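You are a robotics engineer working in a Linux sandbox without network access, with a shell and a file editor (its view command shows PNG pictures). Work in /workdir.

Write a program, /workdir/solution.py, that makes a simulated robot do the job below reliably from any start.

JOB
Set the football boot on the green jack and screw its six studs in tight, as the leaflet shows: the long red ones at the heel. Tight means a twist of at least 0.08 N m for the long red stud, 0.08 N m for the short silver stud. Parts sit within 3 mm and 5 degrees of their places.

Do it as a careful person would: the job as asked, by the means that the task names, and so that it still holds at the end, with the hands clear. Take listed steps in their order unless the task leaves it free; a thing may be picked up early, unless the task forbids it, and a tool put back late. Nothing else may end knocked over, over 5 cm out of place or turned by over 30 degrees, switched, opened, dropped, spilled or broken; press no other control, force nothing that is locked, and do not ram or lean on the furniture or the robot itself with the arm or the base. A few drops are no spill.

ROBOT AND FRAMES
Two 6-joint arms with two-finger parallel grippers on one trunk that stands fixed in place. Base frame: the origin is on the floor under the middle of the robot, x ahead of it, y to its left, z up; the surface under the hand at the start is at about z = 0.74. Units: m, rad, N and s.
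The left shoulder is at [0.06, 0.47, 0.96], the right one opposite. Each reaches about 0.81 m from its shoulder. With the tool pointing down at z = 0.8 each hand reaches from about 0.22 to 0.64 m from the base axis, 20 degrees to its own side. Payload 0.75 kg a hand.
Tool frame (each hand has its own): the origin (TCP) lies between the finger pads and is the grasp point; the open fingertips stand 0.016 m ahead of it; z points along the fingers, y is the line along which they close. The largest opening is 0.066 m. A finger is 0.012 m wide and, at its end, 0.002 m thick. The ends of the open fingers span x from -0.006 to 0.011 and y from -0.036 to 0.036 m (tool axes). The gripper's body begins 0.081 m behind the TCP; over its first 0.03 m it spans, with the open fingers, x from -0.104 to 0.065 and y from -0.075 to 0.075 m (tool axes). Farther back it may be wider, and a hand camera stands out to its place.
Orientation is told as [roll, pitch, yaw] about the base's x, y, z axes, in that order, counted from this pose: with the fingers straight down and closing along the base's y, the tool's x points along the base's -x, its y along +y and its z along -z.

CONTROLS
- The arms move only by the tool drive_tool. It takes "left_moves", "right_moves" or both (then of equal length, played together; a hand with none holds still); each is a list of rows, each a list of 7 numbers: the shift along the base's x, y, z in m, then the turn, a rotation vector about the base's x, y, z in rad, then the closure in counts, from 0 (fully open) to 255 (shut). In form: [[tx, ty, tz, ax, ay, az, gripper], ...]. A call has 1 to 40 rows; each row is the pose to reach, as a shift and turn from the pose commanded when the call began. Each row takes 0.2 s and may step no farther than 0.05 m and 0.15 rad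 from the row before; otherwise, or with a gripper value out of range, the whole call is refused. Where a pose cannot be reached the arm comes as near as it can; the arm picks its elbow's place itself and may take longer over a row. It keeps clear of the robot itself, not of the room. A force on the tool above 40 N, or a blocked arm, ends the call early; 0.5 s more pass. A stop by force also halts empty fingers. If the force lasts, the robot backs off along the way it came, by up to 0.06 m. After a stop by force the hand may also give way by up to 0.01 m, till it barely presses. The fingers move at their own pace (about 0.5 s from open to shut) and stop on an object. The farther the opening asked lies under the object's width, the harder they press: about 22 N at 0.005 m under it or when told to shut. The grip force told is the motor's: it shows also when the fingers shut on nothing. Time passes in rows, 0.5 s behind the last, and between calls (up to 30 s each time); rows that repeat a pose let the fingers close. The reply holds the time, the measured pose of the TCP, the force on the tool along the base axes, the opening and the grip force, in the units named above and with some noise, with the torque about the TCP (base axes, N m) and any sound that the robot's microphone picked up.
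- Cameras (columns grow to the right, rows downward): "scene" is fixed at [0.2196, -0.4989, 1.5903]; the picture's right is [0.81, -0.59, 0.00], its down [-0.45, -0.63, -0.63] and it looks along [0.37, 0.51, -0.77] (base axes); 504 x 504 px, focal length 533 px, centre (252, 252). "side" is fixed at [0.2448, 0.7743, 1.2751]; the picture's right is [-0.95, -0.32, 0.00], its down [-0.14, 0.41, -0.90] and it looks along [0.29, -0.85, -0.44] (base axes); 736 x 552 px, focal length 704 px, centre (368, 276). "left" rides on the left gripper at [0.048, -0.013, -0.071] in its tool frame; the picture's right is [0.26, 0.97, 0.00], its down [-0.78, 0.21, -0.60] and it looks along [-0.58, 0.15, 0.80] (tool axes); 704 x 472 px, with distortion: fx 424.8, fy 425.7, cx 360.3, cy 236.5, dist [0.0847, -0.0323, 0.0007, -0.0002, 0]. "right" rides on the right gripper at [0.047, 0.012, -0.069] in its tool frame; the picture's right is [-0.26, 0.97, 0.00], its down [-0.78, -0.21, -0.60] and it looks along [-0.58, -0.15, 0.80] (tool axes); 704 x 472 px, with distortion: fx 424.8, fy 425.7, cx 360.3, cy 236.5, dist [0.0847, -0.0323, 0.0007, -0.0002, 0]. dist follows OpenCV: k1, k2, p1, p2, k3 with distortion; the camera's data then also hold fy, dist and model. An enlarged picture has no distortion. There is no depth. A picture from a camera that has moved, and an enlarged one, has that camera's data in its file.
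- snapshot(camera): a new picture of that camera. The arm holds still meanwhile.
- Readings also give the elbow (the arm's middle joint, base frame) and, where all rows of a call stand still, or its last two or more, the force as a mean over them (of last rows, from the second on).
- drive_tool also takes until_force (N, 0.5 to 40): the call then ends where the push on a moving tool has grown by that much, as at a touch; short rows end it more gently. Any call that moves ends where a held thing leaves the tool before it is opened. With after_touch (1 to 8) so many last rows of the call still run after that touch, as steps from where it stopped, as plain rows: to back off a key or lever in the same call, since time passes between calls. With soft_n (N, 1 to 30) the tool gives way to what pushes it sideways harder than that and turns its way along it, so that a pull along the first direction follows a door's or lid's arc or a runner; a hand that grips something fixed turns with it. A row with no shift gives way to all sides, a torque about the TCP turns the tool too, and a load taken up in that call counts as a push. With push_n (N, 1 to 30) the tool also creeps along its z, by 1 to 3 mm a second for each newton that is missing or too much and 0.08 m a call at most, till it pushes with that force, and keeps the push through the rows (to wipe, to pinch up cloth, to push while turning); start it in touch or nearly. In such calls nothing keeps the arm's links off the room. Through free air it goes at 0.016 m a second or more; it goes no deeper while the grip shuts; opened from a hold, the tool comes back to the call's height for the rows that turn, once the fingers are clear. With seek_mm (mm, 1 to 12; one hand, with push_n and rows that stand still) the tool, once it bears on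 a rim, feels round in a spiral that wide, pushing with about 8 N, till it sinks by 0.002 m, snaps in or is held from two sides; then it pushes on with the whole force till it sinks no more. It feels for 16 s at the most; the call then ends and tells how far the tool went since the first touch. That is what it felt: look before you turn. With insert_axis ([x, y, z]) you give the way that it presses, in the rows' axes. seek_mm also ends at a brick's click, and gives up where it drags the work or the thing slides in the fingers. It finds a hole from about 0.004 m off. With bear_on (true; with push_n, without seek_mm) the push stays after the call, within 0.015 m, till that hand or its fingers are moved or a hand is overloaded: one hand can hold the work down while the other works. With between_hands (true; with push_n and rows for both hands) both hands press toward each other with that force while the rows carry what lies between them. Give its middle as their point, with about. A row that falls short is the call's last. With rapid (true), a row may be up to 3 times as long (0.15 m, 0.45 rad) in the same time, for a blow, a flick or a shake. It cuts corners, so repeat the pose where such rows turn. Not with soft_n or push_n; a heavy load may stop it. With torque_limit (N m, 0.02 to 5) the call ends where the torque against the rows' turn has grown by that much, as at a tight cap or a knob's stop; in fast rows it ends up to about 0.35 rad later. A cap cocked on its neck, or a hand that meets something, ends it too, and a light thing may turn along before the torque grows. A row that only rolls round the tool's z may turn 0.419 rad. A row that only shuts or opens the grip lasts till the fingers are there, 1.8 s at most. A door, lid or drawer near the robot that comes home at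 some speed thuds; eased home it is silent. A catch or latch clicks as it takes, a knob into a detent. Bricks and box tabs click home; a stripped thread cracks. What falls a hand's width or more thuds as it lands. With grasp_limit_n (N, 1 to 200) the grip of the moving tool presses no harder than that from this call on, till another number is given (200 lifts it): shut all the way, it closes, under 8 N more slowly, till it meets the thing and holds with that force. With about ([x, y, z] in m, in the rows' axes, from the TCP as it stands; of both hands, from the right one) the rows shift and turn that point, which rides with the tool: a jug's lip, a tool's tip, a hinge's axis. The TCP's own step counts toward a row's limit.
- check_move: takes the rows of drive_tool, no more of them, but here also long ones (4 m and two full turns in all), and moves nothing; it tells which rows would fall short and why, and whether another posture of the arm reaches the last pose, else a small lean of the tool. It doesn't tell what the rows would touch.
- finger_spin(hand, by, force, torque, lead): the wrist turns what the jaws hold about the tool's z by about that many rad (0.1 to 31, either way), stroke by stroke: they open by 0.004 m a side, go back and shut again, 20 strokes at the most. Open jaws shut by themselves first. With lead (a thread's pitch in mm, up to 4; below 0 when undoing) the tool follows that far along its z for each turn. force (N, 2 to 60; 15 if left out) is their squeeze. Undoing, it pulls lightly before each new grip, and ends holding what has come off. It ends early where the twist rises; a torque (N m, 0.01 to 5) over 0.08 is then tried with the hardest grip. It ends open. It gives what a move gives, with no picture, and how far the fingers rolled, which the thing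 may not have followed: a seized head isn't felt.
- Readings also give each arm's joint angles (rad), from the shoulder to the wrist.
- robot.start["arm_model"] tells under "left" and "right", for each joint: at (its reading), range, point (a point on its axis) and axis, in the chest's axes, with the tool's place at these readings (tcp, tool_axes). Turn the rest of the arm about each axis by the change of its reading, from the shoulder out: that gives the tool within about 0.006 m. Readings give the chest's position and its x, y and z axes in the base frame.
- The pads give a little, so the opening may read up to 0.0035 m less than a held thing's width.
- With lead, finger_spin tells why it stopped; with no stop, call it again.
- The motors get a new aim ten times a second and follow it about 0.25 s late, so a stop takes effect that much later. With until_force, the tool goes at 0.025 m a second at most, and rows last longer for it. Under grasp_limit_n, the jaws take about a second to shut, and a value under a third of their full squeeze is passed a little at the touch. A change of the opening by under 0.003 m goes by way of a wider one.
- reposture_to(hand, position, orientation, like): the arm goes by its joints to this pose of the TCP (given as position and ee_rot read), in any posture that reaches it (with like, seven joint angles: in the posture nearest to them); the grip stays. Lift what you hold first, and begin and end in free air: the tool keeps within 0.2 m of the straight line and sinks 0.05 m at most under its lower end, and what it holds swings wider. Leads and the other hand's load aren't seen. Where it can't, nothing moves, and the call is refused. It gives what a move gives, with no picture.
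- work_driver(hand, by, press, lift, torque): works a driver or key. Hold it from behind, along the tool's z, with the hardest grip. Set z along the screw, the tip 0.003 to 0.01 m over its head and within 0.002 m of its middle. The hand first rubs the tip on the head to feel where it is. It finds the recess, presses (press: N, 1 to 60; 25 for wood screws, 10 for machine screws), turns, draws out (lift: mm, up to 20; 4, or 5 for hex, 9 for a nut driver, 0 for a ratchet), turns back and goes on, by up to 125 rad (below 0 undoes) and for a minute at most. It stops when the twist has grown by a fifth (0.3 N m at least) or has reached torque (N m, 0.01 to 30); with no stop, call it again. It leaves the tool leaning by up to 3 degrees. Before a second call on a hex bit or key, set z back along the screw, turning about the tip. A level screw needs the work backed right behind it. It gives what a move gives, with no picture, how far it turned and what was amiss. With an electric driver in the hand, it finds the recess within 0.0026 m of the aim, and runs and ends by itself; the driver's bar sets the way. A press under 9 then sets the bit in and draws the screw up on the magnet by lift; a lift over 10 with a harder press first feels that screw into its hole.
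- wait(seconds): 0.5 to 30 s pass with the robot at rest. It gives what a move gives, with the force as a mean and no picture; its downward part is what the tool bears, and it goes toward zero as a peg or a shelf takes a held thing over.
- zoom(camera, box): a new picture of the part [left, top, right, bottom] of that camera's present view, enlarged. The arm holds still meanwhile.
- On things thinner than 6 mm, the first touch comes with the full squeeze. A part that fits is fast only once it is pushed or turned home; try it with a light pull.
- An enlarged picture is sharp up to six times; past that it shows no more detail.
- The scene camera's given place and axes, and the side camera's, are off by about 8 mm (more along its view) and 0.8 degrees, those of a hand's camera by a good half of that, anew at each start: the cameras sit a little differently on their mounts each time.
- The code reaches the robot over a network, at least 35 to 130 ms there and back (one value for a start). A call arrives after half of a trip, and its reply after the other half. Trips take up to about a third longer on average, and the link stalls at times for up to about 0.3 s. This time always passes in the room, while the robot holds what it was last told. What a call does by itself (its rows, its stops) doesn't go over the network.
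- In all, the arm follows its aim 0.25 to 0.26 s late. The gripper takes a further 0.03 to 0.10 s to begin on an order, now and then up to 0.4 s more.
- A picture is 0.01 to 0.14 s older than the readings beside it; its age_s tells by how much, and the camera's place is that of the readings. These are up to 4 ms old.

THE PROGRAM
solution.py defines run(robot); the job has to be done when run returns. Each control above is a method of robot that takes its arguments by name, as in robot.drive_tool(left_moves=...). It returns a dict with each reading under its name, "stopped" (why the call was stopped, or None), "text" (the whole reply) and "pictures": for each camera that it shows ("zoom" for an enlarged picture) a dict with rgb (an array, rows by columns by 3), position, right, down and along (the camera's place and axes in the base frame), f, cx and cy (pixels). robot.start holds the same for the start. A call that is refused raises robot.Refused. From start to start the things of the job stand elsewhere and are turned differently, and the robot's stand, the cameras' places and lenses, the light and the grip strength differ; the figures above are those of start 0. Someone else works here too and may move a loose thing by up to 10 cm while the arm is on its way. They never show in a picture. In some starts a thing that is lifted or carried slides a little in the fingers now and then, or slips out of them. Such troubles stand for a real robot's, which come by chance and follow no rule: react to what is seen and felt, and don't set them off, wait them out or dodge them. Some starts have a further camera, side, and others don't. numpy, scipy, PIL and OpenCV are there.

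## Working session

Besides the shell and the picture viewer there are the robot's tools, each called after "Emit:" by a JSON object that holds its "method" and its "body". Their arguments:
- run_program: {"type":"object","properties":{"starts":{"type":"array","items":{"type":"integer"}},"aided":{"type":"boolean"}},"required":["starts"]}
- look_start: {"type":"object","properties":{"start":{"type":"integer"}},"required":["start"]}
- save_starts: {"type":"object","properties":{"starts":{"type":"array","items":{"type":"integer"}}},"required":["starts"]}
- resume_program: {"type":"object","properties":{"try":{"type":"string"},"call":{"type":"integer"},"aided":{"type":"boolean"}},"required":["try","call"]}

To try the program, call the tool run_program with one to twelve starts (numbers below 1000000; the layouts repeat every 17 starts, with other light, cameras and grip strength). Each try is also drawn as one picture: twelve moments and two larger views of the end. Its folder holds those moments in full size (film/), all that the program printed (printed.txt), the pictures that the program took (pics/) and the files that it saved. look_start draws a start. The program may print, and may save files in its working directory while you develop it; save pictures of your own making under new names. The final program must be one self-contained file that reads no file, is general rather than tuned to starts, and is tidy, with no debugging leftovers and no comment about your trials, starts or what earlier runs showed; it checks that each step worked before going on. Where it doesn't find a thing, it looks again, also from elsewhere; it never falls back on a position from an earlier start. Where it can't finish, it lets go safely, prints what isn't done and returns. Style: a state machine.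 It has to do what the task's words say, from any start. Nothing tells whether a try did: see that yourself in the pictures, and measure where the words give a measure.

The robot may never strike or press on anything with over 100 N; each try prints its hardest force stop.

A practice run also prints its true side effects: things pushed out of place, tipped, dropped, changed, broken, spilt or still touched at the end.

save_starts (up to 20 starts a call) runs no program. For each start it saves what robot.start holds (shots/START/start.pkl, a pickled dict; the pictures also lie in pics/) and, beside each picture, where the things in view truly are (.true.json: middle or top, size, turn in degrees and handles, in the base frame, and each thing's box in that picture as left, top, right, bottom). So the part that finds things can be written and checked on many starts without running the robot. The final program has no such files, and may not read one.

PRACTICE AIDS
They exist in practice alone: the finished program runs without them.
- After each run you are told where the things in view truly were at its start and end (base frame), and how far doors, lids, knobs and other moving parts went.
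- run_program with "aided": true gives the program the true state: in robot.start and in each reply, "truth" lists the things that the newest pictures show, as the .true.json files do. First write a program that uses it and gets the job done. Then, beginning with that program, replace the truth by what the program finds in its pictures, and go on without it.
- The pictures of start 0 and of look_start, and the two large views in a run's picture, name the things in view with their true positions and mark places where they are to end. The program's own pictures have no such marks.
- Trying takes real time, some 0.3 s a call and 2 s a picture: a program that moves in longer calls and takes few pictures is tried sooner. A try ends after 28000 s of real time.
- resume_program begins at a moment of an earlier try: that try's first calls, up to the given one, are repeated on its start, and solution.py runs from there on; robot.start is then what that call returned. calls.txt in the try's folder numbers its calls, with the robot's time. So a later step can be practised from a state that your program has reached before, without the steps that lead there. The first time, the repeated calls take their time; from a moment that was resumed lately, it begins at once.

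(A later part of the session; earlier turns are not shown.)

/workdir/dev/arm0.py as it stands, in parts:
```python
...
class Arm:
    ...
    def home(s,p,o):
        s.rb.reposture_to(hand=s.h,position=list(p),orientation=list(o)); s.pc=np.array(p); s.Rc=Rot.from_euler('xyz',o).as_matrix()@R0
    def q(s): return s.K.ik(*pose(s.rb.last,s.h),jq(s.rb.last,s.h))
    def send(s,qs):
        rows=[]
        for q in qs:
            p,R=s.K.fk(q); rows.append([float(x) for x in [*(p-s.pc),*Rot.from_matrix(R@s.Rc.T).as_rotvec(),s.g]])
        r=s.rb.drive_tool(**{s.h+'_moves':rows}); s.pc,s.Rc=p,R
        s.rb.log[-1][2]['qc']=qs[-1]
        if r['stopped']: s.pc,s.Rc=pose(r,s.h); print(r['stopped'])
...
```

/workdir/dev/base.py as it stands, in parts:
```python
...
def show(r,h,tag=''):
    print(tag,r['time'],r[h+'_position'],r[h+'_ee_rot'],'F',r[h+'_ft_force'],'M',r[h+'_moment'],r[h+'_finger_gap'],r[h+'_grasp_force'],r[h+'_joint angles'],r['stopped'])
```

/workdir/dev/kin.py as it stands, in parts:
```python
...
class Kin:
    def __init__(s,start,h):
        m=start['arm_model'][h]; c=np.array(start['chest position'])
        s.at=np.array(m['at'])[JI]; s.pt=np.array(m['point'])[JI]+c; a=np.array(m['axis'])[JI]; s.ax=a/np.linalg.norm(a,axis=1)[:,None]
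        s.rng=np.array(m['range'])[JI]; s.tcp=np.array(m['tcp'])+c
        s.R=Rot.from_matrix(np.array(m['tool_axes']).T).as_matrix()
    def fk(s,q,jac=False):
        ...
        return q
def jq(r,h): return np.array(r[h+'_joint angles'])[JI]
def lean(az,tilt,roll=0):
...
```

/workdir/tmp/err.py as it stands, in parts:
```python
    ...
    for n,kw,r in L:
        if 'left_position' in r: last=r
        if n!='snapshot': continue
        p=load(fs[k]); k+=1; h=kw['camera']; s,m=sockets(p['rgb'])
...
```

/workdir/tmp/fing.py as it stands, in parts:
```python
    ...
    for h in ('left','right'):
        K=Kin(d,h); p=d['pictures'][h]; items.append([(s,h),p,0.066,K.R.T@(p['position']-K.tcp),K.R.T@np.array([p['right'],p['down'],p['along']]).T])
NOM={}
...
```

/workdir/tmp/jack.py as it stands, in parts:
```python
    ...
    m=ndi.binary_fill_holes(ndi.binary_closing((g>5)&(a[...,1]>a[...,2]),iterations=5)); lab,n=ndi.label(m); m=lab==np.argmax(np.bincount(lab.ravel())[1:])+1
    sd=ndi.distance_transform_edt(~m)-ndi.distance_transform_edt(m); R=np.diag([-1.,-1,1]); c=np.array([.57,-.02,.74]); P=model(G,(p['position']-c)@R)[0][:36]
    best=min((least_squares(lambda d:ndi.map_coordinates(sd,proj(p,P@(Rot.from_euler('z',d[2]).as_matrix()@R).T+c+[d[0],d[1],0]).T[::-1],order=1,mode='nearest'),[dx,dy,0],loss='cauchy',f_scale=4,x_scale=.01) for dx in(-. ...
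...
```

```bash
cd /workdir; mkdir -p src; cat > src/a_head.py <<'EOF'
"""Sets the football boot on the jack and screws its six studs in.

The jack stands beyond the reach of an upright tool, so the hands lean and turn each stud
about its own axis in strokes of a sixth of a turn. Every picture of a known part also
calibrates the arm that took it. Poses are 4 x 4 matrices; units are m, rad and N.
"""
import cv2
import numpy as np
from scipy import ndimage
from scipy.spatial.transform import Rotation

MM = 0.001
DEG = np.pi / 180
X, Y, Z = np.eye(3)
TABLE = 0.74

# Boot frame: y towards the toe, z out of the sole, z = 0 at the sockets' mouths.
SOCKETS = MM * np.array([[-20.5, -86.9, 0], [20.5, -86.9, 0], [-26.0, 26.87, 0],
                         [24.0, 26.87, 0], [-22.14, 76.33, 0], [25.86, 76.33, 0]])
HEEL, FOREFOOT = (0, 1), (2, 3, 4, 5)
SOCKET_RING = 4.25 * MM
SOLE_ON_BOARD = TABLE + 130 * MM
SOLE_AREA = 0.0148

# Jack frame: on the table under the plate's middle, y towards the fork.
PLATE = MM * np.array([44.7, 114.7, 15.55])
PLATE_ROUNDING = 4.55 * MM
BOLTS = np.array([[sx * 32 * MM, sy * 100 * MM, PLATE[2]] for sx in (1, -1) for sy in (1, -1)])
WASHER = 8.08 * MM
PIN_TOP = MM * np.array([0, -82.2, 68.2])
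PIN_RADIUS = 4.37 * MM
FORK = MM * np.array([[x, 76, 118] for x in (-32, -20, 20, 32)])

# Block frame: the middle of its top, x along it. Stud frame: under the hexagon, x to a flat.
BLOCK_TOP = TABLE + 20 * MM
SEATS = MM * np.array([[x, y, 0] for x in (-50, 0, 50) for y in (-25, 25)])
FLATS = 16 * MM
HEX_HEIGHT = 7 * MM
STUD_HEIGHT = {'silver': 12.7 * MM, 'red': 17.7 * MM}
SHANK_LENGTH = 5 * MM
SHANK_RADIUS = 2.5 * MM

# Hand: the corners of a fingertip's inner face, the finger's edges, and the cameras' mounts.
OPEN = 0.066
TIP_NEAR, TIP_FAR = MM * np.array([8.3, 0, 16.9]), MM * np.array([-1.6, 0, 16.9])
TIP = (TIP_NEAR + TIP_FAR) / 2
TIP_THICKNESS = 2.15 * MM
OUTER_EDGE, INNER_EDGE = np.array([0.207, 0.417, -1]), np.array([-0.345, 0.092, -1])
MOUNTS = {'left': [0.04823, -0.01276, -0.07021, -0.54403, -0.41814, 1.26401],
          'right': [0.04786, 0.01282, -0.07003, -0.44838, -0.5819, 1.75895]}
HAND_LENGTH = 0.2
EASY_REACH, FULL_REACH = 0.578, 0.597


class Setback(Exception):
    """A step did not work."""


# ---------------------------------------------------------------- geometry

def unit(v):
    return v / np.maximum(np.linalg.norm(v, axis=-1, keepdims=True), 1e-12)


def pose(place=(0, 0, 0), axes=None):
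    result = np.eye(4)
    result[:3, 3] = place
    if axes is not None:
        result[:3, :3] = axes
    return result


def turn(vector):
    return cv2.Rodrigues(np.asarray(vector, float))[0]


def from_vector(v):
    return pose(v[:3], turn(v[3:]))


def to_vector(frame):
    return np.r_[frame[:3, 3], Rotation.from_matrix(frame[:3, :3]).as_rotvec()]


def inverse(frame):
    return pose(-frame[:3, 3] @ frame[:3, :3], frame[:3, :3].T)


def carry(frame, points):
    return np.asarray(points) @ frame[:3, :3].T + frame[:3, 3]


def heading_of(v):
    return np.arctan2(v[1], v[0])


def wrapped(angle, period=2 * np.pi):
    return (angle + period / 2) % period - period / 2


def tilt_of(frame):
    return np.arccos(np.clip(frame[2, 2], -1, 1))


def leaning(heading, lean):
    """Axes of a tool whose fingers point down and, by the lean, towards the heading."""
    return turn(heading * Z) @ turn(-lean * Y) @ np.diag([-1.0, 1.0, -1.0])


def tool_at(place, axes, point=TIP):
    """Pose of the tool that has one of its points at the given place."""
    return pose(place - axes @ point, axes)


def eased(count):
    return (1 - np.cos(np.pi * np.arange(1, count + 1) / count)) / 2


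EOF
cat > src/b_arm.py <<'EOF'
# ---------------------------------------------------------------- arms

class Link:
    """The robot and its latest readings."""

    def __init__(self, robot):
        self.robot = robot
        self.reading = robot.start

    def call(self, control, **arguments):
        try:
            reply = getattr(self.robot, control)(**arguments)
        except self.robot.Refused as refusal:
            raise Setback(f'{control} was refused: {refusal}')
        if 'left_position' in reply:
            self.reading = reply
        return reply


class Arm:
    """Kinematics, calibration and friction-compensated motion of one arm."""

    JOINTS = [0, 1, 3, 4, 5, 6]
    # Spread of the calibration: joint offsets, the base's pose and the camera's mount.
    SPREAD = np.r_[0.02, 0.01, 0.01, 0.04, 0.04, 0.04, [0.006] * 3, 0.003, 0.003, 0.001,
                   0.003, 0.003, 0.007, [0.006] * 3]
    STIFFNESS = np.array([80.0, 80.0, 80.0, 10.0, 10.0, 10.0])
    DEAD_BAND = np.array([2.8, 3.0, 7.5, 3.5, 4.5, 4.5]) / 1000
    DEAD_BAND_PER_LOAD = np.array([0, 1.0, 0, 0, 0, 0]) / 1000
    SAG_PER_LOAD = np.array([0, 1.75, 1.7, 0, 0, 0]) / 1000

    def __init__(self, link, side):
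        self.link, self.side = link, side
        model = link.reading['arm_model'][side]
        chest = pose(link.reading['chest position'], np.array(link.reading['chest axes']).T)
        self.zero = np.array(model['at'])[self.JOINTS]
        self.limits = np.array(model['range'])[self.JOINTS]
        self.points = carry(chest, model['point'])[self.JOINTS]
        self.axes = unit(np.array(model['axis'])[self.JOINTS] @ chest[:3, :3].T)
        tool_axes = Rotation.from_matrix(np.array(model['tool_axes']).T).as_matrix()
        self.rest = chest @ pose(model['tcp'], tool_axes)
        self.shoulder = self.points[1]
        self.outward = np.sign(self.shoulder[1])
        self.calibration = np.zeros(18)
        self.commanded = self.read_pose()
        self.opening = OPEN
        self.load = 0.0
        self.trim = np.zeros(6)

    def read(self, name):
        return np.array(self.link.reading[f'{self.side}_{name}'])

    def read_pose(self):
        axes = Rotation.from_euler('xyz', self.read('ee_rot')).as_matrix() @ leaning(0, 0)
        return pose(self.read('position'), axes)

    def chain(self, joints):
        """The tool's pose, and a point and the axis of each joint, as the motors have it."""
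        frame, points, axes = np.eye(4), [], []
        for point, axis, angle in zip(self.points, self.axes, joints - self.zero):
            points.append(carry(frame, point))
            axes.append(frame[:3, :3] @ axis)
            rotation = turn(axis * angle)
            frame = frame @ pose(point - rotation @ point, rotation)
        return frame @ self.rest, np.array(points), np.array(axes)

    def unchain(self, goal, joints):
        """The joint angles at which the chain ends at the goal; None out of reach."""
        joints = np.array(joints, float)
        for _ in range(40):
            frame, points, axes = self.chain(joints)
            miss = np.r_[goal[:3, 3] - frame[:3, 3], to_vector(goal @ inverse(frame))[3:]]
            if np.abs(miss).max() < 2e-6:
                return joints
            slope = np.vstack([np.cross(axes, frame[:3, 3] - points).T, axes.T])
            step = np.linalg.solve(slope.T @ slope + 1e-7 * np.eye(6), slope.T @ miss)
            joints += step * min(1.0, 0.4 / np.abs(step).max())
        return None

    def joints(self, read_pose=None):
        """The motors' angles, refined by the finer reading of the tool's pose."""
        coarse = self.read('joint angles')[self.JOINTS]
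        fine = self.unchain(self.read_pose() if read_pose is None else read_pose, coarse)
        return coarse if fine is None else fine

    def base(self):
        return pose(self.shoulder) @ from_vector(self.calibration[6:12]) @ pose(-self.shoulder)

    def mount(self):
        return from_vector(MOUNTS[self.side]) @ from_vector(self.calibration[12:])

    def tool(self, joints=None):
        """Where the tool truly is."""
        joints = self.joints() if joints is None else joints
        return self.base() @ self.chain(joints + self.calibration[:6])[0]

    def stretch(self, goal):
        """How far the wrist is from the shoulder with the tool at the goal."""
        return np.linalg.norm(carry(inverse(self.base()) @ goal, -HAND_LENGTH * Z) - self.shoulder)

    def solve(self, goal, near=None):
        """The motors' angles that truly bring the tool to the goal; None if there are none."""
        if self.stretch(goal) > FULL_REACH:
            return None
        if near is None:
            swing = heading_of(carry(goal, -HAND_LENGTH * Z) - self.shoulder)
            roll = wrapped(heading_of(goal[:3, 1]) - np.pi / 2 - swing)
            near = np.array([swing * self.axes[0, 2], 0.4, 1.3, 0, 1.3, roll * self.axes[5, 2]])
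        joints = self.unchain(inverse(self.base()) @ goal, near + self.calibration[:6])
        if joints is None:
            return None
        joints -= self.calibration[:6]
        free = np.all((joints > self.limits[:, 0] + 0.06) & (joints < self.limits[:, 1] - 0.11))
        return joints if free and joints[4] > 0.12 else None

    def bearing(self, place):
        return heading_of(place - self.shoulder)

    def aim(self, joints, sense, push=None):
        """The command that brings the joints here, each moving in the given sense."""
        frame, points, axes = self.chain(joints)
        weights = ((2, 11.8, (points[1] + points[2]) / 2), (3, 9.8, (points[2] + points[4]) / 2),
                   (4, 3.9, points[4]), (6, 9.8, carry(frame, [-0.008, 0, -0.11])))
        torque = np.zeros(6)
        for count, weight, centre in weights:
            torque[:count] -= weight * np.cross(axes[:count], centre - points[:count])[:, 2]
        force = self.load * Z + (0 if push is None else push)
        bend = np.cross(axes, carry(frame, TIP) - points) @ force / self.STIFFNESS
        band = self.DEAD_BAND + self.DEAD_BAND_PER_LOAD * np.abs(torque)
        return self.chain(joints + sense * band - self.SAG_PER_LOAD * torque + bend + self.trim)[0]

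    def send(self, commands, **options):
        """Plays commanded poses, one a row, splitting steps that are too long."""
        frames, before = [], self.commanded
        for command in commands:
            step = to_vector(inverse(before) @ command)
            parts = int(max(np.linalg.norm(step[:3]) / 0.045, np.linalg.norm(step[3:]) / 0.13)) + 1
            frames += [before @ from_vector(step * (k + 1) / parts) for k in range(parts)]
            before = command
        closure = float(np.clip(255 * (1 - self.opening / OPEN), 0, 255))
        while frames:
            batch, frames = frames[:40], frames[40:]
            rows = [[*(frame[:3, 3] - self.commanded[:3, 3]).tolist(),
                     *to_vector(frame @ inverse(self.commanded))[3:].tolist(), closure]
                    for frame in batch]
            reply = self.link.call('drive_tool', **{f'{self.side}_moves': rows}, **options)
            if reply['stopped']:
                self.commanded = self.read_pose()
                raise Setback(reply['stopped'])
            self.commanded = batch[-1]

    def follow(self, path, push=None, rest=1, **options):
        """Moves through joint angles, leading each joint by its dead band."""
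        path = np.array([self.joints(), *path])
        sense, commands = np.zeros(6), []
        for k in range(1, len(path)):
            ahead = path[min(k + 1, len(path) - 1)] - path[k - 1]
            sense = np.clip(sense + ahead / 0.0006, -1, 1)
            commands.append(self.aim(path[k], sense, push))
        self.send(commands + commands[-1:] * rest, **options)

    def trace(self, goals, **options):
        """Moves the tool through poses, one a row."""
        path = [self.joints()]
        for goal in goals:
            path.append(self.solve(goal, path[-1]))
            if path[-1] is None:
                raise Setback(f'the {self.side} hand cannot reach {goal[:3, 3].round(3)}')
        self.follow(path[1:], **options)

    def line(self, goal, speed=0.08, **options):
        """Moves the fingertips straight to the goal."""
        start = self.tool() @ pose(TIP)
        step = to_vector(inverse(start) @ goal @ pose(TIP))
        seconds = max(np.linalg.norm(step[:3]), 0.2 * np.linalg.norm(step[3:])) / speed
        shares = eased(int(seconds / 0.2) + 2)
        self.trace([start @ from_vector(step * s) @ pose(-TIP) for s in shares], **options)

    def swing(self, goal, speed=0.6):
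        """Moves to the goal by the joints, never sinking under the lower of the two ends."""
        start, end = self.joints(), self.solve(goal)
        if end is None:
            raise Setback(f'the {self.side} hand cannot reach {goal[:3, 3].round(3)}')
        travel = np.abs((end - start) * [1.5, 1.5, 1.2, 0.7, 0.7, 0.7]).max()
        heights = self.tool(start)[2, 3], goal[2, 3]
        path = []
        for share in eased(int(travel / speed / 0.2) + 3):
            joints = start + share * (end - start)
            place = self.tool(joints)[:3, 3]
            dip = max(0.0, np.interp(share, (0, 1), heights) - place[2])
            joints[1] -= dip / np.linalg.norm((place - self.shoulder)[:2])
            path.append(joints)
        self.follow(path)

    def miss(self, goal):
        return carry(goal, TIP) - carry(self.tool(), TIP)

    def settle(self, goal, across=0.5 * MM, height=0.7 * MM, tries=5):
        """Nudges the joints until the fingertips rest at the goal."""
        target = self.solve(goal, self.joints())
        if target is None:
            raise Setback(f'the {self.side} hand cannot reach {goal[:3, 3].round(3)}')
        lead, before = np.full(6, 0.85), np.zeros(6)
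        for _ in range(tries):
            miss = self.miss(goal)
            if np.linalg.norm(miss[:2]) < across and abs(miss[2]) < height:
                break
            error = target - self.joints()
            sense = np.sign(error) * (np.abs(error) > [3e-4, 5e-4, 5e-4, 2e-3, 1e-3, 2e-3])
            lead = np.where(sense * before > 0, lead + [0.3, 0.1, 0.15, 0.3, 0.3, 0.3], 0.85)
            before = sense
            self.send([self.aim(target, sense * lead)] * 3 + [self.aim(target, 0)])

    def grip(self, opening, squeeze=200):
        self.opening = opening
        self.send([self.commanded] * 2, grasp_limit_n=squeeze)
        return float(self.read('finger_gap'))

    def reposture(self, place, heading):
        """Goes to an upright pose by the robot's own means, which fixes the commanded pose."""
        self.link.call('reposture_to', hand=self.side, position=[float(v) for v in place],
                       orientation=[0.0, 0.0, float(heading)])
        self.commanded = pose(place, leaning(heading, 0))

    def snapshot(self):
        return View(self.link.call('snapshot', camera=self.side)['pictures'][self.side], self)


EOF
cat > src/c_see.py <<'EOF'
# ---------------------------------------------------------------- pictures

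class Lens:
    """Maps between points in a camera's frame and its pixels."""

    def __init__(self, picture):
        self.size = np.array(picture['rgb'].shape[1::-1])
        self.focal = np.array([picture['f'], picture.get('fy', picture['f'])])
        self.centre = np.array([picture['cx'], picture['cy']])
        self.distortion = np.array(picture.get('dist', np.zeros(5)), float)

    def bend(self, flat):
        k1, k2, p1, p2, k3 = self.distortion
        x, y = flat[..., 0], flat[..., 1]
        r = np.minimum(x * x + y * y, 1.5)
        radial = 1 + r * (k1 + r * (k2 + r * k3))
        return np.stack([x * radial + 2 * p1 * x * y + p2 * (r + 2 * x * x),
                         y * radial + 2 * p2 * x * y + p1 * (r + 2 * y * y)], -1)

    def pixels(self, points):
        flat = points[..., :2] / np.maximum(points[..., 2:], 0.005)
        return self.centre + self.focal * self.bend(np.clip(flat, -5, 5))

    def rays(self, pixels):
        bent = (np.asarray(pixels, float) - self.centre) / self.focal
        flat = bent.copy()
        for _ in range(6):
            flat += bent - self.bend(flat)
        return np.concatenate([flat, np.ones_like(flat[..., :1])], -1)

    def clear_of_fingers(self, mount, gap, margin):
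        """Mask of the pixels that the fingers do not hide."""
        hidden = np.zeros(self.size[::-1], np.uint8)
        for side in (1, -1):
            outer = TIP_NEAR + TIP_THICKNESS * Y
            corners = np.array([outer + 0.02 * OUTER_EDGE, outer, TIP_NEAR, TIP_FAR,
                                TIP_FAR + 0.02 * INNER_EDGE, TIP_NEAR + 0.02 * INNER_EDGE * [-0.6, 1, 1]])
            spots = self.pixels(carry(inverse(mount), (corners + gap / 2 * Y) * [1, side, 1]))
            for end, tip in ((0, 1), (4, 3), (5, 2)):
                spots[end] += 1200 * unit(spots[end] - spots[tip])
            cv2.fillConvexPoly(hidden, cv2.convexHull(spots.astype(np.int32)), 1)
        hidden[[0, -1]] = hidden[:, [0, -1]] = 1
        return cv2.distanceTransform(1 - hidden, cv2.DIST_L2, 3) > margin


def sample(image, pixels, order=1):
    """The image's values at pixel coordinates, which count from the picture's corner."""
    return ndimage.map_coordinates(image, [pixels[..., 1] - 0.5, pixels[..., 0] - 0.5],
                                   order=order, mode='nearest')


class View:
    """A picture, and the pose of the camera that took it."""

    def __init__(self, picture, arm=None):
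        self.lens, self.arm = Lens(picture), arm
        self.rgb = cv2.GaussianBlur(picture['rgb'].astype(np.float32), (0, 0), 0.8)
        self.red, self.green, self.blue = np.moveaxis(self.rgb, -1, 0)
        axes = np.array([picture['right'], picture['down'], picture['along']]).T
        self.told = pose(picture['position'], Rotation.from_matrix(axes).as_matrix())
        self.clear = np.ones(self.red.shape, bool)
        if arm:
            self.joints = arm.joints(self.told @ inverse(from_vector(MOUNTS[arm.side])))
            self.gap = float(arm.read('finger_gap'))
            self.clear = self.lens.clear_of_fingers(arm.mount(), self.gap, self.lens.focal[0] / 140)

    def camera(self):
        return self.arm.tool(self.joints) @ self.arm.mount() if self.arm else self.told

    def pixels(self, points):
        return self.lens.pixels(carry(inverse(self.camera()), points))

    def on_plane(self, pixels, frame):
        """Where pixels lie on the frame's xy plane, and the area that each covers there."""
        camera = inverse(frame) @ self.camera()
        rays = self.lens.rays(pixels) @ camera[:3, :3].T
        drop = np.maximum(-rays[..., 2], 0.02)
        depth = camera[2, 3] / drop
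        return camera[:3, 3] + depth[..., None] * rays, depth ** 2 / drop / self.lens.focal.prod()

    def shows(self, pixels):
        return sample(self.clear, pixels, 0)

    def cyan(self):
        return (self.blue - self.red > 0.25 * self.blue + 5) & (self.green - self.red > 25) \
            & (self.blue > 0.92 * self.green)

    def dark_green(self):
        return (self.green > 1.15 * self.red + 3) & (self.green > 1.03 * self.blue)

    def scarlet(self):
        return (self.red > 2.3 * self.green + 10) & (self.red > 2.0 * self.blue)

    def warmth(self):
        return np.log((self.red + 4) / (self.blue + 4))


def blobs(mask, least=1):
    """The connected parts of a mask, each as the pixels of its points."""
    labels, _ = ndimage.label(mask)
    parts = []
    for label, box in enumerate(ndimage.find_objects(labels), 1):
        rows, columns = np.nonzero(labels[box] == label)
        if len(rows) >= least:
            parts.append(np.c_[columns + box[1].start, rows + box[0].start] + 0.5)
    return parts


def largest_patch(view, mask, height):
    """Area, and level pose along its length, of the largest patch of a mask within the arms' range."""
    best = 0.0, None
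    for part in blobs(ndimage.binary_opening(mask, iterations=2), 60):
        points, areas = view.on_plane(part, pose(height * Z))
        middle = np.average(points, axis=0, weights=areas)
        spread, axes = np.linalg.eigh(np.cov(points[:, :2].T, aweights=areas))
        if 0.25 < middle[0] < 0.75 and abs(middle[1]) < 0.6 and spread[1] < 0.1 ** 2 and areas.sum() > best[0]:
            best = areas.sum(), pose(middle, turn((heading_of(axes[:, 1]) - np.pi / 2) * Z))
    return best


def match_pattern(model, seen, tolerance):
    """Lays a flat pattern over seen points; gives the shift and turn and the pairs of indices."""
    model, seen = model[:, 0] + 1j * model[:, 1], seen[:, 0] + 1j * seen[:, 1]
    guesses = [(1, 0)] + [(1, s - m) for m in model for s in seen]
    for a, b in zip(*np.triu_indices(len(model), 1)):
        span = model[b] - model[a]
        alike = np.abs(np.abs(seen[:, None] - seen) - abs(span)) < 2 * tolerance
        for c, d in zip(*np.nonzero(alike)):
            spin = np.exp(1j * np.angle((seen[d] - seen[c]) / span))
            guesses.append((spin, (seen[c] + seen[d] - spin * (model[a] + model[b])) / 2))
    best = -np.inf, np.eye(4), []
    for spin, shift in guesses if len(seen) else []:
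        laid = spin * model + shift
        distance = np.abs(laid[:, None] - seen)
        near = distance.min(1) < tolerance
        moved = min(np.abs(laid - model).mean() / 0.06, 1)
        score = np.sum(1 - 0.3 * distance.min(1)[near] / tolerance) - 0.6 * moved
        if score > best[0]:
            best = (score, pose([shift.real, shift.imag, 0], turn(np.angle(spin) * Z)),
                    [(k, distance[k].argmin()) for k in np.flatnonzero(near)])
    return best[1:]


class Marks:
    """Points of a part, each seen on a line in the picture: through a pixel, across a normal."""

    def __init__(self, points, pixels, normals, noise):
        self.points, self.pixels, self.weights = points, pixels, normals / noise

    @classmethod
    def spots(cls, points, pixels, noise):
        return cls(np.repeat(points, 2, 0), np.repeat(pixels, 2, 0),
                   np.tile(np.eye(2), (len(points), 1)), noise)

    def misfit(self, lens, frame):
        return ((lens.pixels(carry(frame, self.points)) - self.pixels) * self.weights).sum(1)

    def linearised(self, lens, frame, slack):
        """Misfit and its slope by the part's pose, with stray marks weighted down."""
        misfit = self.misfit(lens, frame)
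        slope = np.array([self.misfit(lens, frame @ from_vector(1e-6 * e)) - misfit for e in np.eye(6)]).T / 1e-6
        weight = 1 / np.sqrt(1 + (misfit / slack) ** 2)
        return misfit * weight, slope * weight[:, None]

    def fit(self, lens, frame, expected, spread, slack=2.0):
        """The part's pose in the camera that fits the marks and, loosely, the expected pose."""
        firmness = np.linalg.inv(spread)
        for loosened in (30, 10, 3, 1, 1, 1):
            misfit, slope = self.linearised(lens, frame, slack * loosened)
            pull = firmness @ to_vector(inverse(expected) @ frame)
            frame = frame @ from_vector(-np.linalg.solve(slope.T @ slope + firmness, slope.T @ misfit + pull))
        return frame


def edge_normals(lens, frame, outline):
    """Pixels of an outline (points, tangents, outward directions) and its outward normals there."""
    points, tangents, outwards = outline
    pixels = lens.pixels(carry(frame, points))
    along = unit(lens.pixels(carry(frame, points + 1e-4 * tangents)) - pixels)
    normals = along[:, ::-1] * [1, -1]
    outward = lens.pixels(carry(frame, points + 1e-4 * outwards)) - pixels
    return pixels, normals * np.sign((outward * normals).sum(1))[:, None]


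def edge_marks(image, clear, lens, frame, outline, reach, contrast, noise):
    """Finds where the image falls most steeply across an outline, within so many pixels."""
    pixels, normals = edge_normals(lens, frame, outline)
    steps = np.arange(-reach, reach + 0.1, 0.2)
    profiles = sample(image, pixels[:, None] + steps[:, None] * normals[:, None])
    fall = -5 * ndimage.gaussian_filter1d(profiles, 4, axis=1, order=1, mode='nearest')
    found = pixels + steps[fall.argmax(1), None] * normals
    good = (fall.max(1) > contrast) & sample(clear, found, 0)
    return Marks(outline[0][good], found[good], normals[good], noise)


def slide_onto(mask, lens, frame, outline, reach):
    """Shifts a part across the view to where its outline best rims the mask."""
    pixels, normals = edge_normals(lens, frame, outline)
    steps = np.arange(-reach, reach + 1, 3.0)
    shifts = np.stack(np.meshgrid(steps, steps), -1).reshape(-1, 1, 2)
    soft = cv2.GaussianBlur(mask.astype(np.float32), (0, 0), 3)
    score = (sample(soft, pixels + shifts - 5 * normals) - sample(soft, pixels + shifts + 5 * normals)).sum(1)
    depth = carry(frame, outline[0])[:, 2].mean()
    return pose([*(shifts[score.argmax(), 0] / lens.focal * depth), 0]) @ frame


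def finger_outline(gap):
    rows = []
    for side in ([1, 1, 1], [1, -1, 1]):
        for start, along, outward, lengths in (
                (TIP_NEAR + TIP_THICKNESS * Y, OUTER_EDGE, Y, np.linspace(2, 22, 10)),
                (TIP_NEAR, -X, Z, np.linspace(2.5, 7.5, 4)),
                (TIP_FAR, INNER_EDGE, -Y, np.linspace(2, 22, 10))):
            rows += [np.array([start + s * MM * along + gap / 2 * Y, along, outward]) * side for s in lengths]
    return np.moveaxis(rows, 1, 0)


def jack_outline(eye):
    """Where the jack's green ends, seen from the eye: at the plate's rim, the washers and the pin."""
    rows, radius = [], PLATE_ROUNDING
    for outward, count in ((X, 14), (-X, 14), (Y, 7), (-Y, 7)):
        along = np.cross(Z, outward)
        core = outward * (PLATE - radius)
        core = core + Z * (radius if (eye - core) @ outward > radius else PLATE[2] - radius)
        normal = unit(np.cross(along, eye - core))
        normal *= np.sign(normal @ outward)
        half = np.abs(along) @ PLATE - 8 * MM
        rows += [(core + radius * normal + s * along, along, normal) for s in np.linspace(-half, half, count)]
    for bolt in BOLTS:
        for angle in np.arange(12) * 30 * DEG:
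            spoke = turn(angle * Z)[:, 0]
            facing = spoke @ unit(eye - bolt)
            if facing > -0.35:
                rows.append((bolt + WASHER * spoke + MM * Z * (facing < 0), np.cross(Z, spoke), -spoke))
    across = unit(np.cross(Z, eye - PIN_TOP))
    if unit(eye - PIN_TOP)[2] < 0.93:
        rows += [(PIN_TOP + side * PIN_RADIUS * across - depth * MM * Z, Z, -side * across)
                 for side in (1, -1) for depth in (4, 7, 10, 13)]
    up = unit(np.cross(eye - PIN_TOP, across))
    crown = PIN_TOP + np.cross(Z, across) * (PIN_RADIUS - 2 * MM) + 2 * MM * (up - Z)
    rows += [(crown + s * MM * across, across, -up) for s in (-0.5, 0, 0.5)]
    return np.moveaxis(rows, 1, 0)


def ring(radius, height, count=24, phase=0.0):
    angles = phase + 2 * np.pi * np.arange(count) / count
    return np.c_[radius * np.cos(angles), radius * np.sin(angles), np.full(count, height)]


def hexagon(height):
    return ring(FLATS / np.sqrt(3), height, 6, 30 * DEG)


def hull_centre(pixels):
    moments = cv2.moments(cv2.convexHull(pixels.astype(np.float32)))
    return np.array([moments['m10'], moments['m01']]) / max(moments['m00'], 1e-9)


def socket_spots(view, sole):
    """Middles of the brass-ringed holes in the cyan sole, which lies near the given pose."""
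    cyan = ndimage.binary_opening(view.cyan())
    blueness, spots = view.blue - view.red, []
    for part in blobs(ndimage.binary_fill_holes(cyan) & ~cyan, 8):
        area = view.on_plane(part, sole)[1].sum() / (np.pi * SOCKET_RING ** 2)
        low, high = part.min(0).astype(int) - 5, part.max(0).astype(int) + 6
        if not (0.5 < area < 2.0 and view.shows(part).all() and low.min() >= 0):
            continue
        window = np.s_[low[1]:high[1], low[0]:high[0]]
        hole = np.zeros_like(cyan[window])
        hole[tuple((part.astype(int) - low).T[::-1])] = True
        inner = ndimage.binary_dilation(hole, iterations=2)
        level = np.median(blueness[window][ndimage.binary_dilation(inner) & ~inner])
        weight = np.clip((0.8 * level - blueness[window]) / (0.6 * max(level, 1)), 0, 1) * inner
        if weight.sum() > 3:
            spots.append(np.array(ndimage.center_of_mass(weight))[::-1] + low + 0.5)
    return np.reshape(spots, (-1, 2))


def stud_spots(view, plane):
    """Middles and colours of the stud-sized red and silver patches just over a plane."""
    warmth, bright = view.warmth(), view.rgb.max(2)
    warm = view.clear & (warmth > np.percentile(warmth[view.clear], 35))
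    grey = (warmth < np.percentile(warmth[warm], 25) - 0.2) & (bright > 0.5 * np.median(bright[warm]))
    spots, colours = [], []
    for colour, mask in (('red', view.scarlet()), ('silver', grey)):
        for part in blobs(ndimage.binary_fill_holes(ndimage.binary_closing(mask, iterations=2)), 20):
            hull = cv2.convexHull(part.astype(np.float32))
            spot = hull_centre(part)
            place = carry(plane, view.on_plane(spot, plane)[0])
            depth = carry(inverse(view.camera()), place)[2]
            width, length = np.sort(cv2.minAreaRect(hull)[1]) * depth / view.lens.focal[0]
            if 9 * MM < width and 13 * MM < length < 30 * MM and view.shows(part).all():
                spots.append(spot)
                colours.append(colour)
    return np.reshape(spots, (-1, 2)), colours


def coloured_part(colour):
    """Corners of the part of a stud that shows its colour; silver flats mirror what is round them."""
    top = STUD_HEIGHT[colour]
    flats = [hexagon(0)] if colour == 'red' else []
    return np.vstack([hexagon(HEX_HEIGHT), ring(5.2 * MM, top - 1.5 * MM), ring(3.5 * MM, top), *flats])


# ---------------------------------------------------------------- survey

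class Survey:
    """Finds the arms' calibrations and the parts' poses that best fit all sightings so far."""

    JITTER = np.r_[[0.15 * MM] * 3, [0.0006] * 3]

    def __init__(self, arms):
        self.arms = arms
        self.guesses = []
        self.sightings = []
        self.spread = np.concatenate([Arm.SPREAD for _ in arms])
        self.values = np.zeros(len(self.spread))
        self.covariance = np.diag(self.spread ** 2)

    def add_part(self, guess, height=0.006, tilt=0.002):
        """Takes in a part that rests near the guessed pose; gives its number."""
        self.guesses.append(guess)
        self.spread = np.r_[self.spread, 0.03, 0.03, height, tilt, tilt, 0.2]
        self.values = np.r_[self.values, np.zeros(6)]
        self.adjust(1)
        return len(self.guesses) - 1

    def columns(self, part):
        start = 18 * len(self.arms) + 6 * part
        return slice(start, start + 6)

    def where(self, part):
        return self.guesses[part] @ from_vector(self.values[self.columns(part)])

    def relative(self, arm, joints, part):
        """A part's pose in an arm's camera and its slope by all values; no part means the fingers."""
        frame, points, axes = arm.chain(joints + arm.calibration[:6])
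        base = arm.base()
        camera = base @ frame @ arm.mount()
        body = base @ frame if part is None else self.where(part)

        def turns(points, axes):
            return -np.vstack([(np.cross(axes, body[:3, 3] - points) @ body[:3, :3]).T, (axes @ body[:3, :3]).T])

        def shifts(axes):
            return -np.vstack([(axes @ body[:3, :3]).T, np.zeros((3, 3))])

        slope = np.zeros((6, len(self.values)))
        own = slope[:, 18 * self.arms.index(arm):]
        own[:, 12:18] = np.hstack([shifts(camera[:3, :3].T), turns(camera[:3, 3], camera[:3, :3].T)])
        if part is not None:
            own[:, :12] = np.hstack([turns(carry(base, points), axes @ base[:3, :3].T),
                                     shifts(np.eye(3)), turns(arm.shoulder, np.eye(3))])
            slope[:, self.columns(part)] = np.eye(6)
        return inverse(camera) @ body, slope

    def jitter(self, frame):
        """Covariance of a part's pose in a camera that comes from the camera's unsteadiness."""
        axes = frame[:3, :3].T
        lever = np.block([[axes, axes @ np.cross(np.eye(3), frame[:3, 3]).T], [np.zeros((3, 3)), axes]])
        return lever * self.JITTER ** 2 @ lever.T

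    def expect(self, view, part):
        """The pose that a part should have in a view, and its covariance."""
        frame, slope = self.relative(view.arm, view.joints, part)
        return frame, slope @ self.covariance @ slope.T + self.jitter(frame)

    def weigh(self, view, frame, marks):
        """Boils marks down to six weighted equations for the part's pose near the given one."""
        misfit, slope = marks.linearised(view.lens, frame, 2.0)
        basis, slope = np.linalg.qr(slope)
        scale = np.linalg.inv(np.linalg.cholesky(np.eye(len(slope)) + slope @ self.jitter(frame) @ slope.T))
        return scale @ basis.T @ misfit, scale @ slope

    def surprise(self, view, part, frame, marks):
        """By how many standard deviations a sighting disagrees with the earlier ones."""
        expected, spread = self.expect(view, part)
        misfit, weight = self.weigh(view, frame, marks)
        misfit = misfit + weight @ to_vector(inverse(frame) @ expected)
        return np.sqrt(misfit @ np.linalg.solve(np.eye(len(misfit)) + weight @ spread @ weight.T, misfit))

    def add_sighting(self, view, part, frame, marks):
        self.sightings.append((view.arm, view.joints, part, frame, *self.weigh(view, frame, marks)))
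        self.adjust(2)

    def adjust(self, rounds):
        for _ in range(rounds):
            firmness, pull = np.diag(self.spread ** -2.0), self.values / self.spread ** 2
            for arm, joints, part, frame, misfit, weight in self.sightings:
                expected, slope = self.relative(arm, joints, part)
                slope = weight @ slope
                firmness += slope.T @ slope
                pull += slope.T @ (misfit + weight @ to_vector(inverse(frame) @ expected))
            self.covariance = np.linalg.inv(firmness)
            self.values = self.values - self.covariance @ pull
            for number, arm in enumerate(self.arms):
                arm.calibration = self.values[18 * number:18 * number + 18]


EOF
```

```text
(no output)
```

```bash
cd /workdir && ls -la . src dev tmp runs
```

```text
.:
total 48
drwxr-xr-x  9 agent agent 4096 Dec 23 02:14 .
drwxr-xr-x 22 root  root  4096 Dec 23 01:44 ..
drwxr-xr-x  2 agent agent 4096 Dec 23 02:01 dev
drwxr-xr-x  2 agent agent 4096 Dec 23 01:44 pics
drwxr-xr-x 15 agent agent 4096 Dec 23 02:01 runs
drwxr-xr-x 39 agent agent 4096 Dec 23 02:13 shots
-rw-r--r--  1 agent agent 6531 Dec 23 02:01 solution.py
drwxr-xr-x  2 agent agent 4096 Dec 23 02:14 src
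drwxr-xr-x  3 agent agent 4096 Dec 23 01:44 start0
drwxr-xr-x  2 agent agent 4096 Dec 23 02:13 tmp

dev:
total 28
drwxr-xr-x 2 agent agent 4096 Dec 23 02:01 .
drwxr-xr-x 9 agent agent 4096 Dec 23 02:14 ..
-rw-r--r-- 1 agent agent 1558 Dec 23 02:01 arm0.py
-rw-r--r-- 1 agent agent 1538 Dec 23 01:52 base.py
-rw-r--r-- 1 agent agent  325 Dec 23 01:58 cam.py
-rw-r--r-- 1 agent agent 1293 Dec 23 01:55 kin.py
-rw-r--r-- 1 agent agent 1006 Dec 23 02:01 off.py

runs:
total 60
drwxr-xr-x 15 agent agent 4096 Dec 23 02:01 .
drwxr-xr-x  9 agent agent 4096 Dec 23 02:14 ..
drwxr-xr-x  3 agent agent 4096 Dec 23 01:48 002_start1
drwxr-xr-x  4 agent agent 4096 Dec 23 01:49 003_start1
drwxr-xr-x  4 agent agent 4096 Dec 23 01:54 004_start0
drwxr-xr-x  4 agent agent 4096 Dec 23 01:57 005_start0
drwxr-xr-x  4 agent agent 4096 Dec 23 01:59 006_start1
drwxr-xr-x  4 agent agent 4096 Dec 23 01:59 006_start13
drwxr-xr-x  4 agent agent 4096 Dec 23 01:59 006_start15
drwxr-xr-x  4 agent agent 4096 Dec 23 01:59 006_start3
drwxr-xr-x  4 agent agent 4096 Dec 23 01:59 006_start5
drwxr-xr-x  4 agent agent 4096 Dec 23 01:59 006_start7
drwxr-xr-x  4 agent agent 4096 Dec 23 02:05 007_start11
drwxr-xr-x  4 agent agent 4096 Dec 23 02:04 007_start12
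drwxr-xr-x  4 agent agent 4096 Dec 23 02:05 007_start2

src:
total 44
drwxr-xr-x 2 agent agent  4096 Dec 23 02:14 .
drwxr-xr-x 9 agent agent  4096 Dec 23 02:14 ..
-rw-r--r-- 1 agent agent  3592 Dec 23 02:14 a_head.py
-rw-r--r-- 1 agent agent 10982 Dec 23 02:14 b_arm.py
-rw-r--r-- 1 agent agent 19309 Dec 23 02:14 c_see.py

tmp:
total 20688
drwxr-xr-x 2 agent agent     4096 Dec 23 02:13 .
drwxr-xr-x 9 agent agent     4096 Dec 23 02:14 ..
-rw-r--r-- 1 agent agent   857932 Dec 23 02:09 a.png
-rw-r--r-- 1 agent agent      874 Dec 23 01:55 an1.py
-rw-r--r-- 1 agent agent  2309752 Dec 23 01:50 b.png
-rw-r--r-- 1 agent agent 11180169 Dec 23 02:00 boot.pkl
-rw-r--r-- 1 agent agent     1929 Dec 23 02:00 boot.py
-rw-r--r-- 1 agent agent     1667 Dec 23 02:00 boot2.py
-rw-r--r-- 1 agent agent   397656 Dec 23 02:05 err.pkl
-rw-r--r-- 1 agent agent     1903 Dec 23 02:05 err.py
-rw-r--r-- 1 agent agent     2243 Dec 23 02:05 err2.py
-rw-r--r-- 1 agent agent     5642 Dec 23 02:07 fing.py
-rw-r--r-- 1 agent agent     1068 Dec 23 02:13 g.py
-rw-r--r-- 1 agent agent     4266 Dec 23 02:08 jack.py
-rw-r--r-- 1 agent agent  3331086 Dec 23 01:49 m0.png
-rw-r--r-- 1 agent agent  3032040 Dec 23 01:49 m1.png
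-rw-r--r-- 1 agent agent      620 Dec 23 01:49 mont.py
-rw-r--r-- 1 agent agent      939 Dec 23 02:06 mv.py
-rw-r--r-- 1 agent agent     1053 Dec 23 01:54 ortho.py
```

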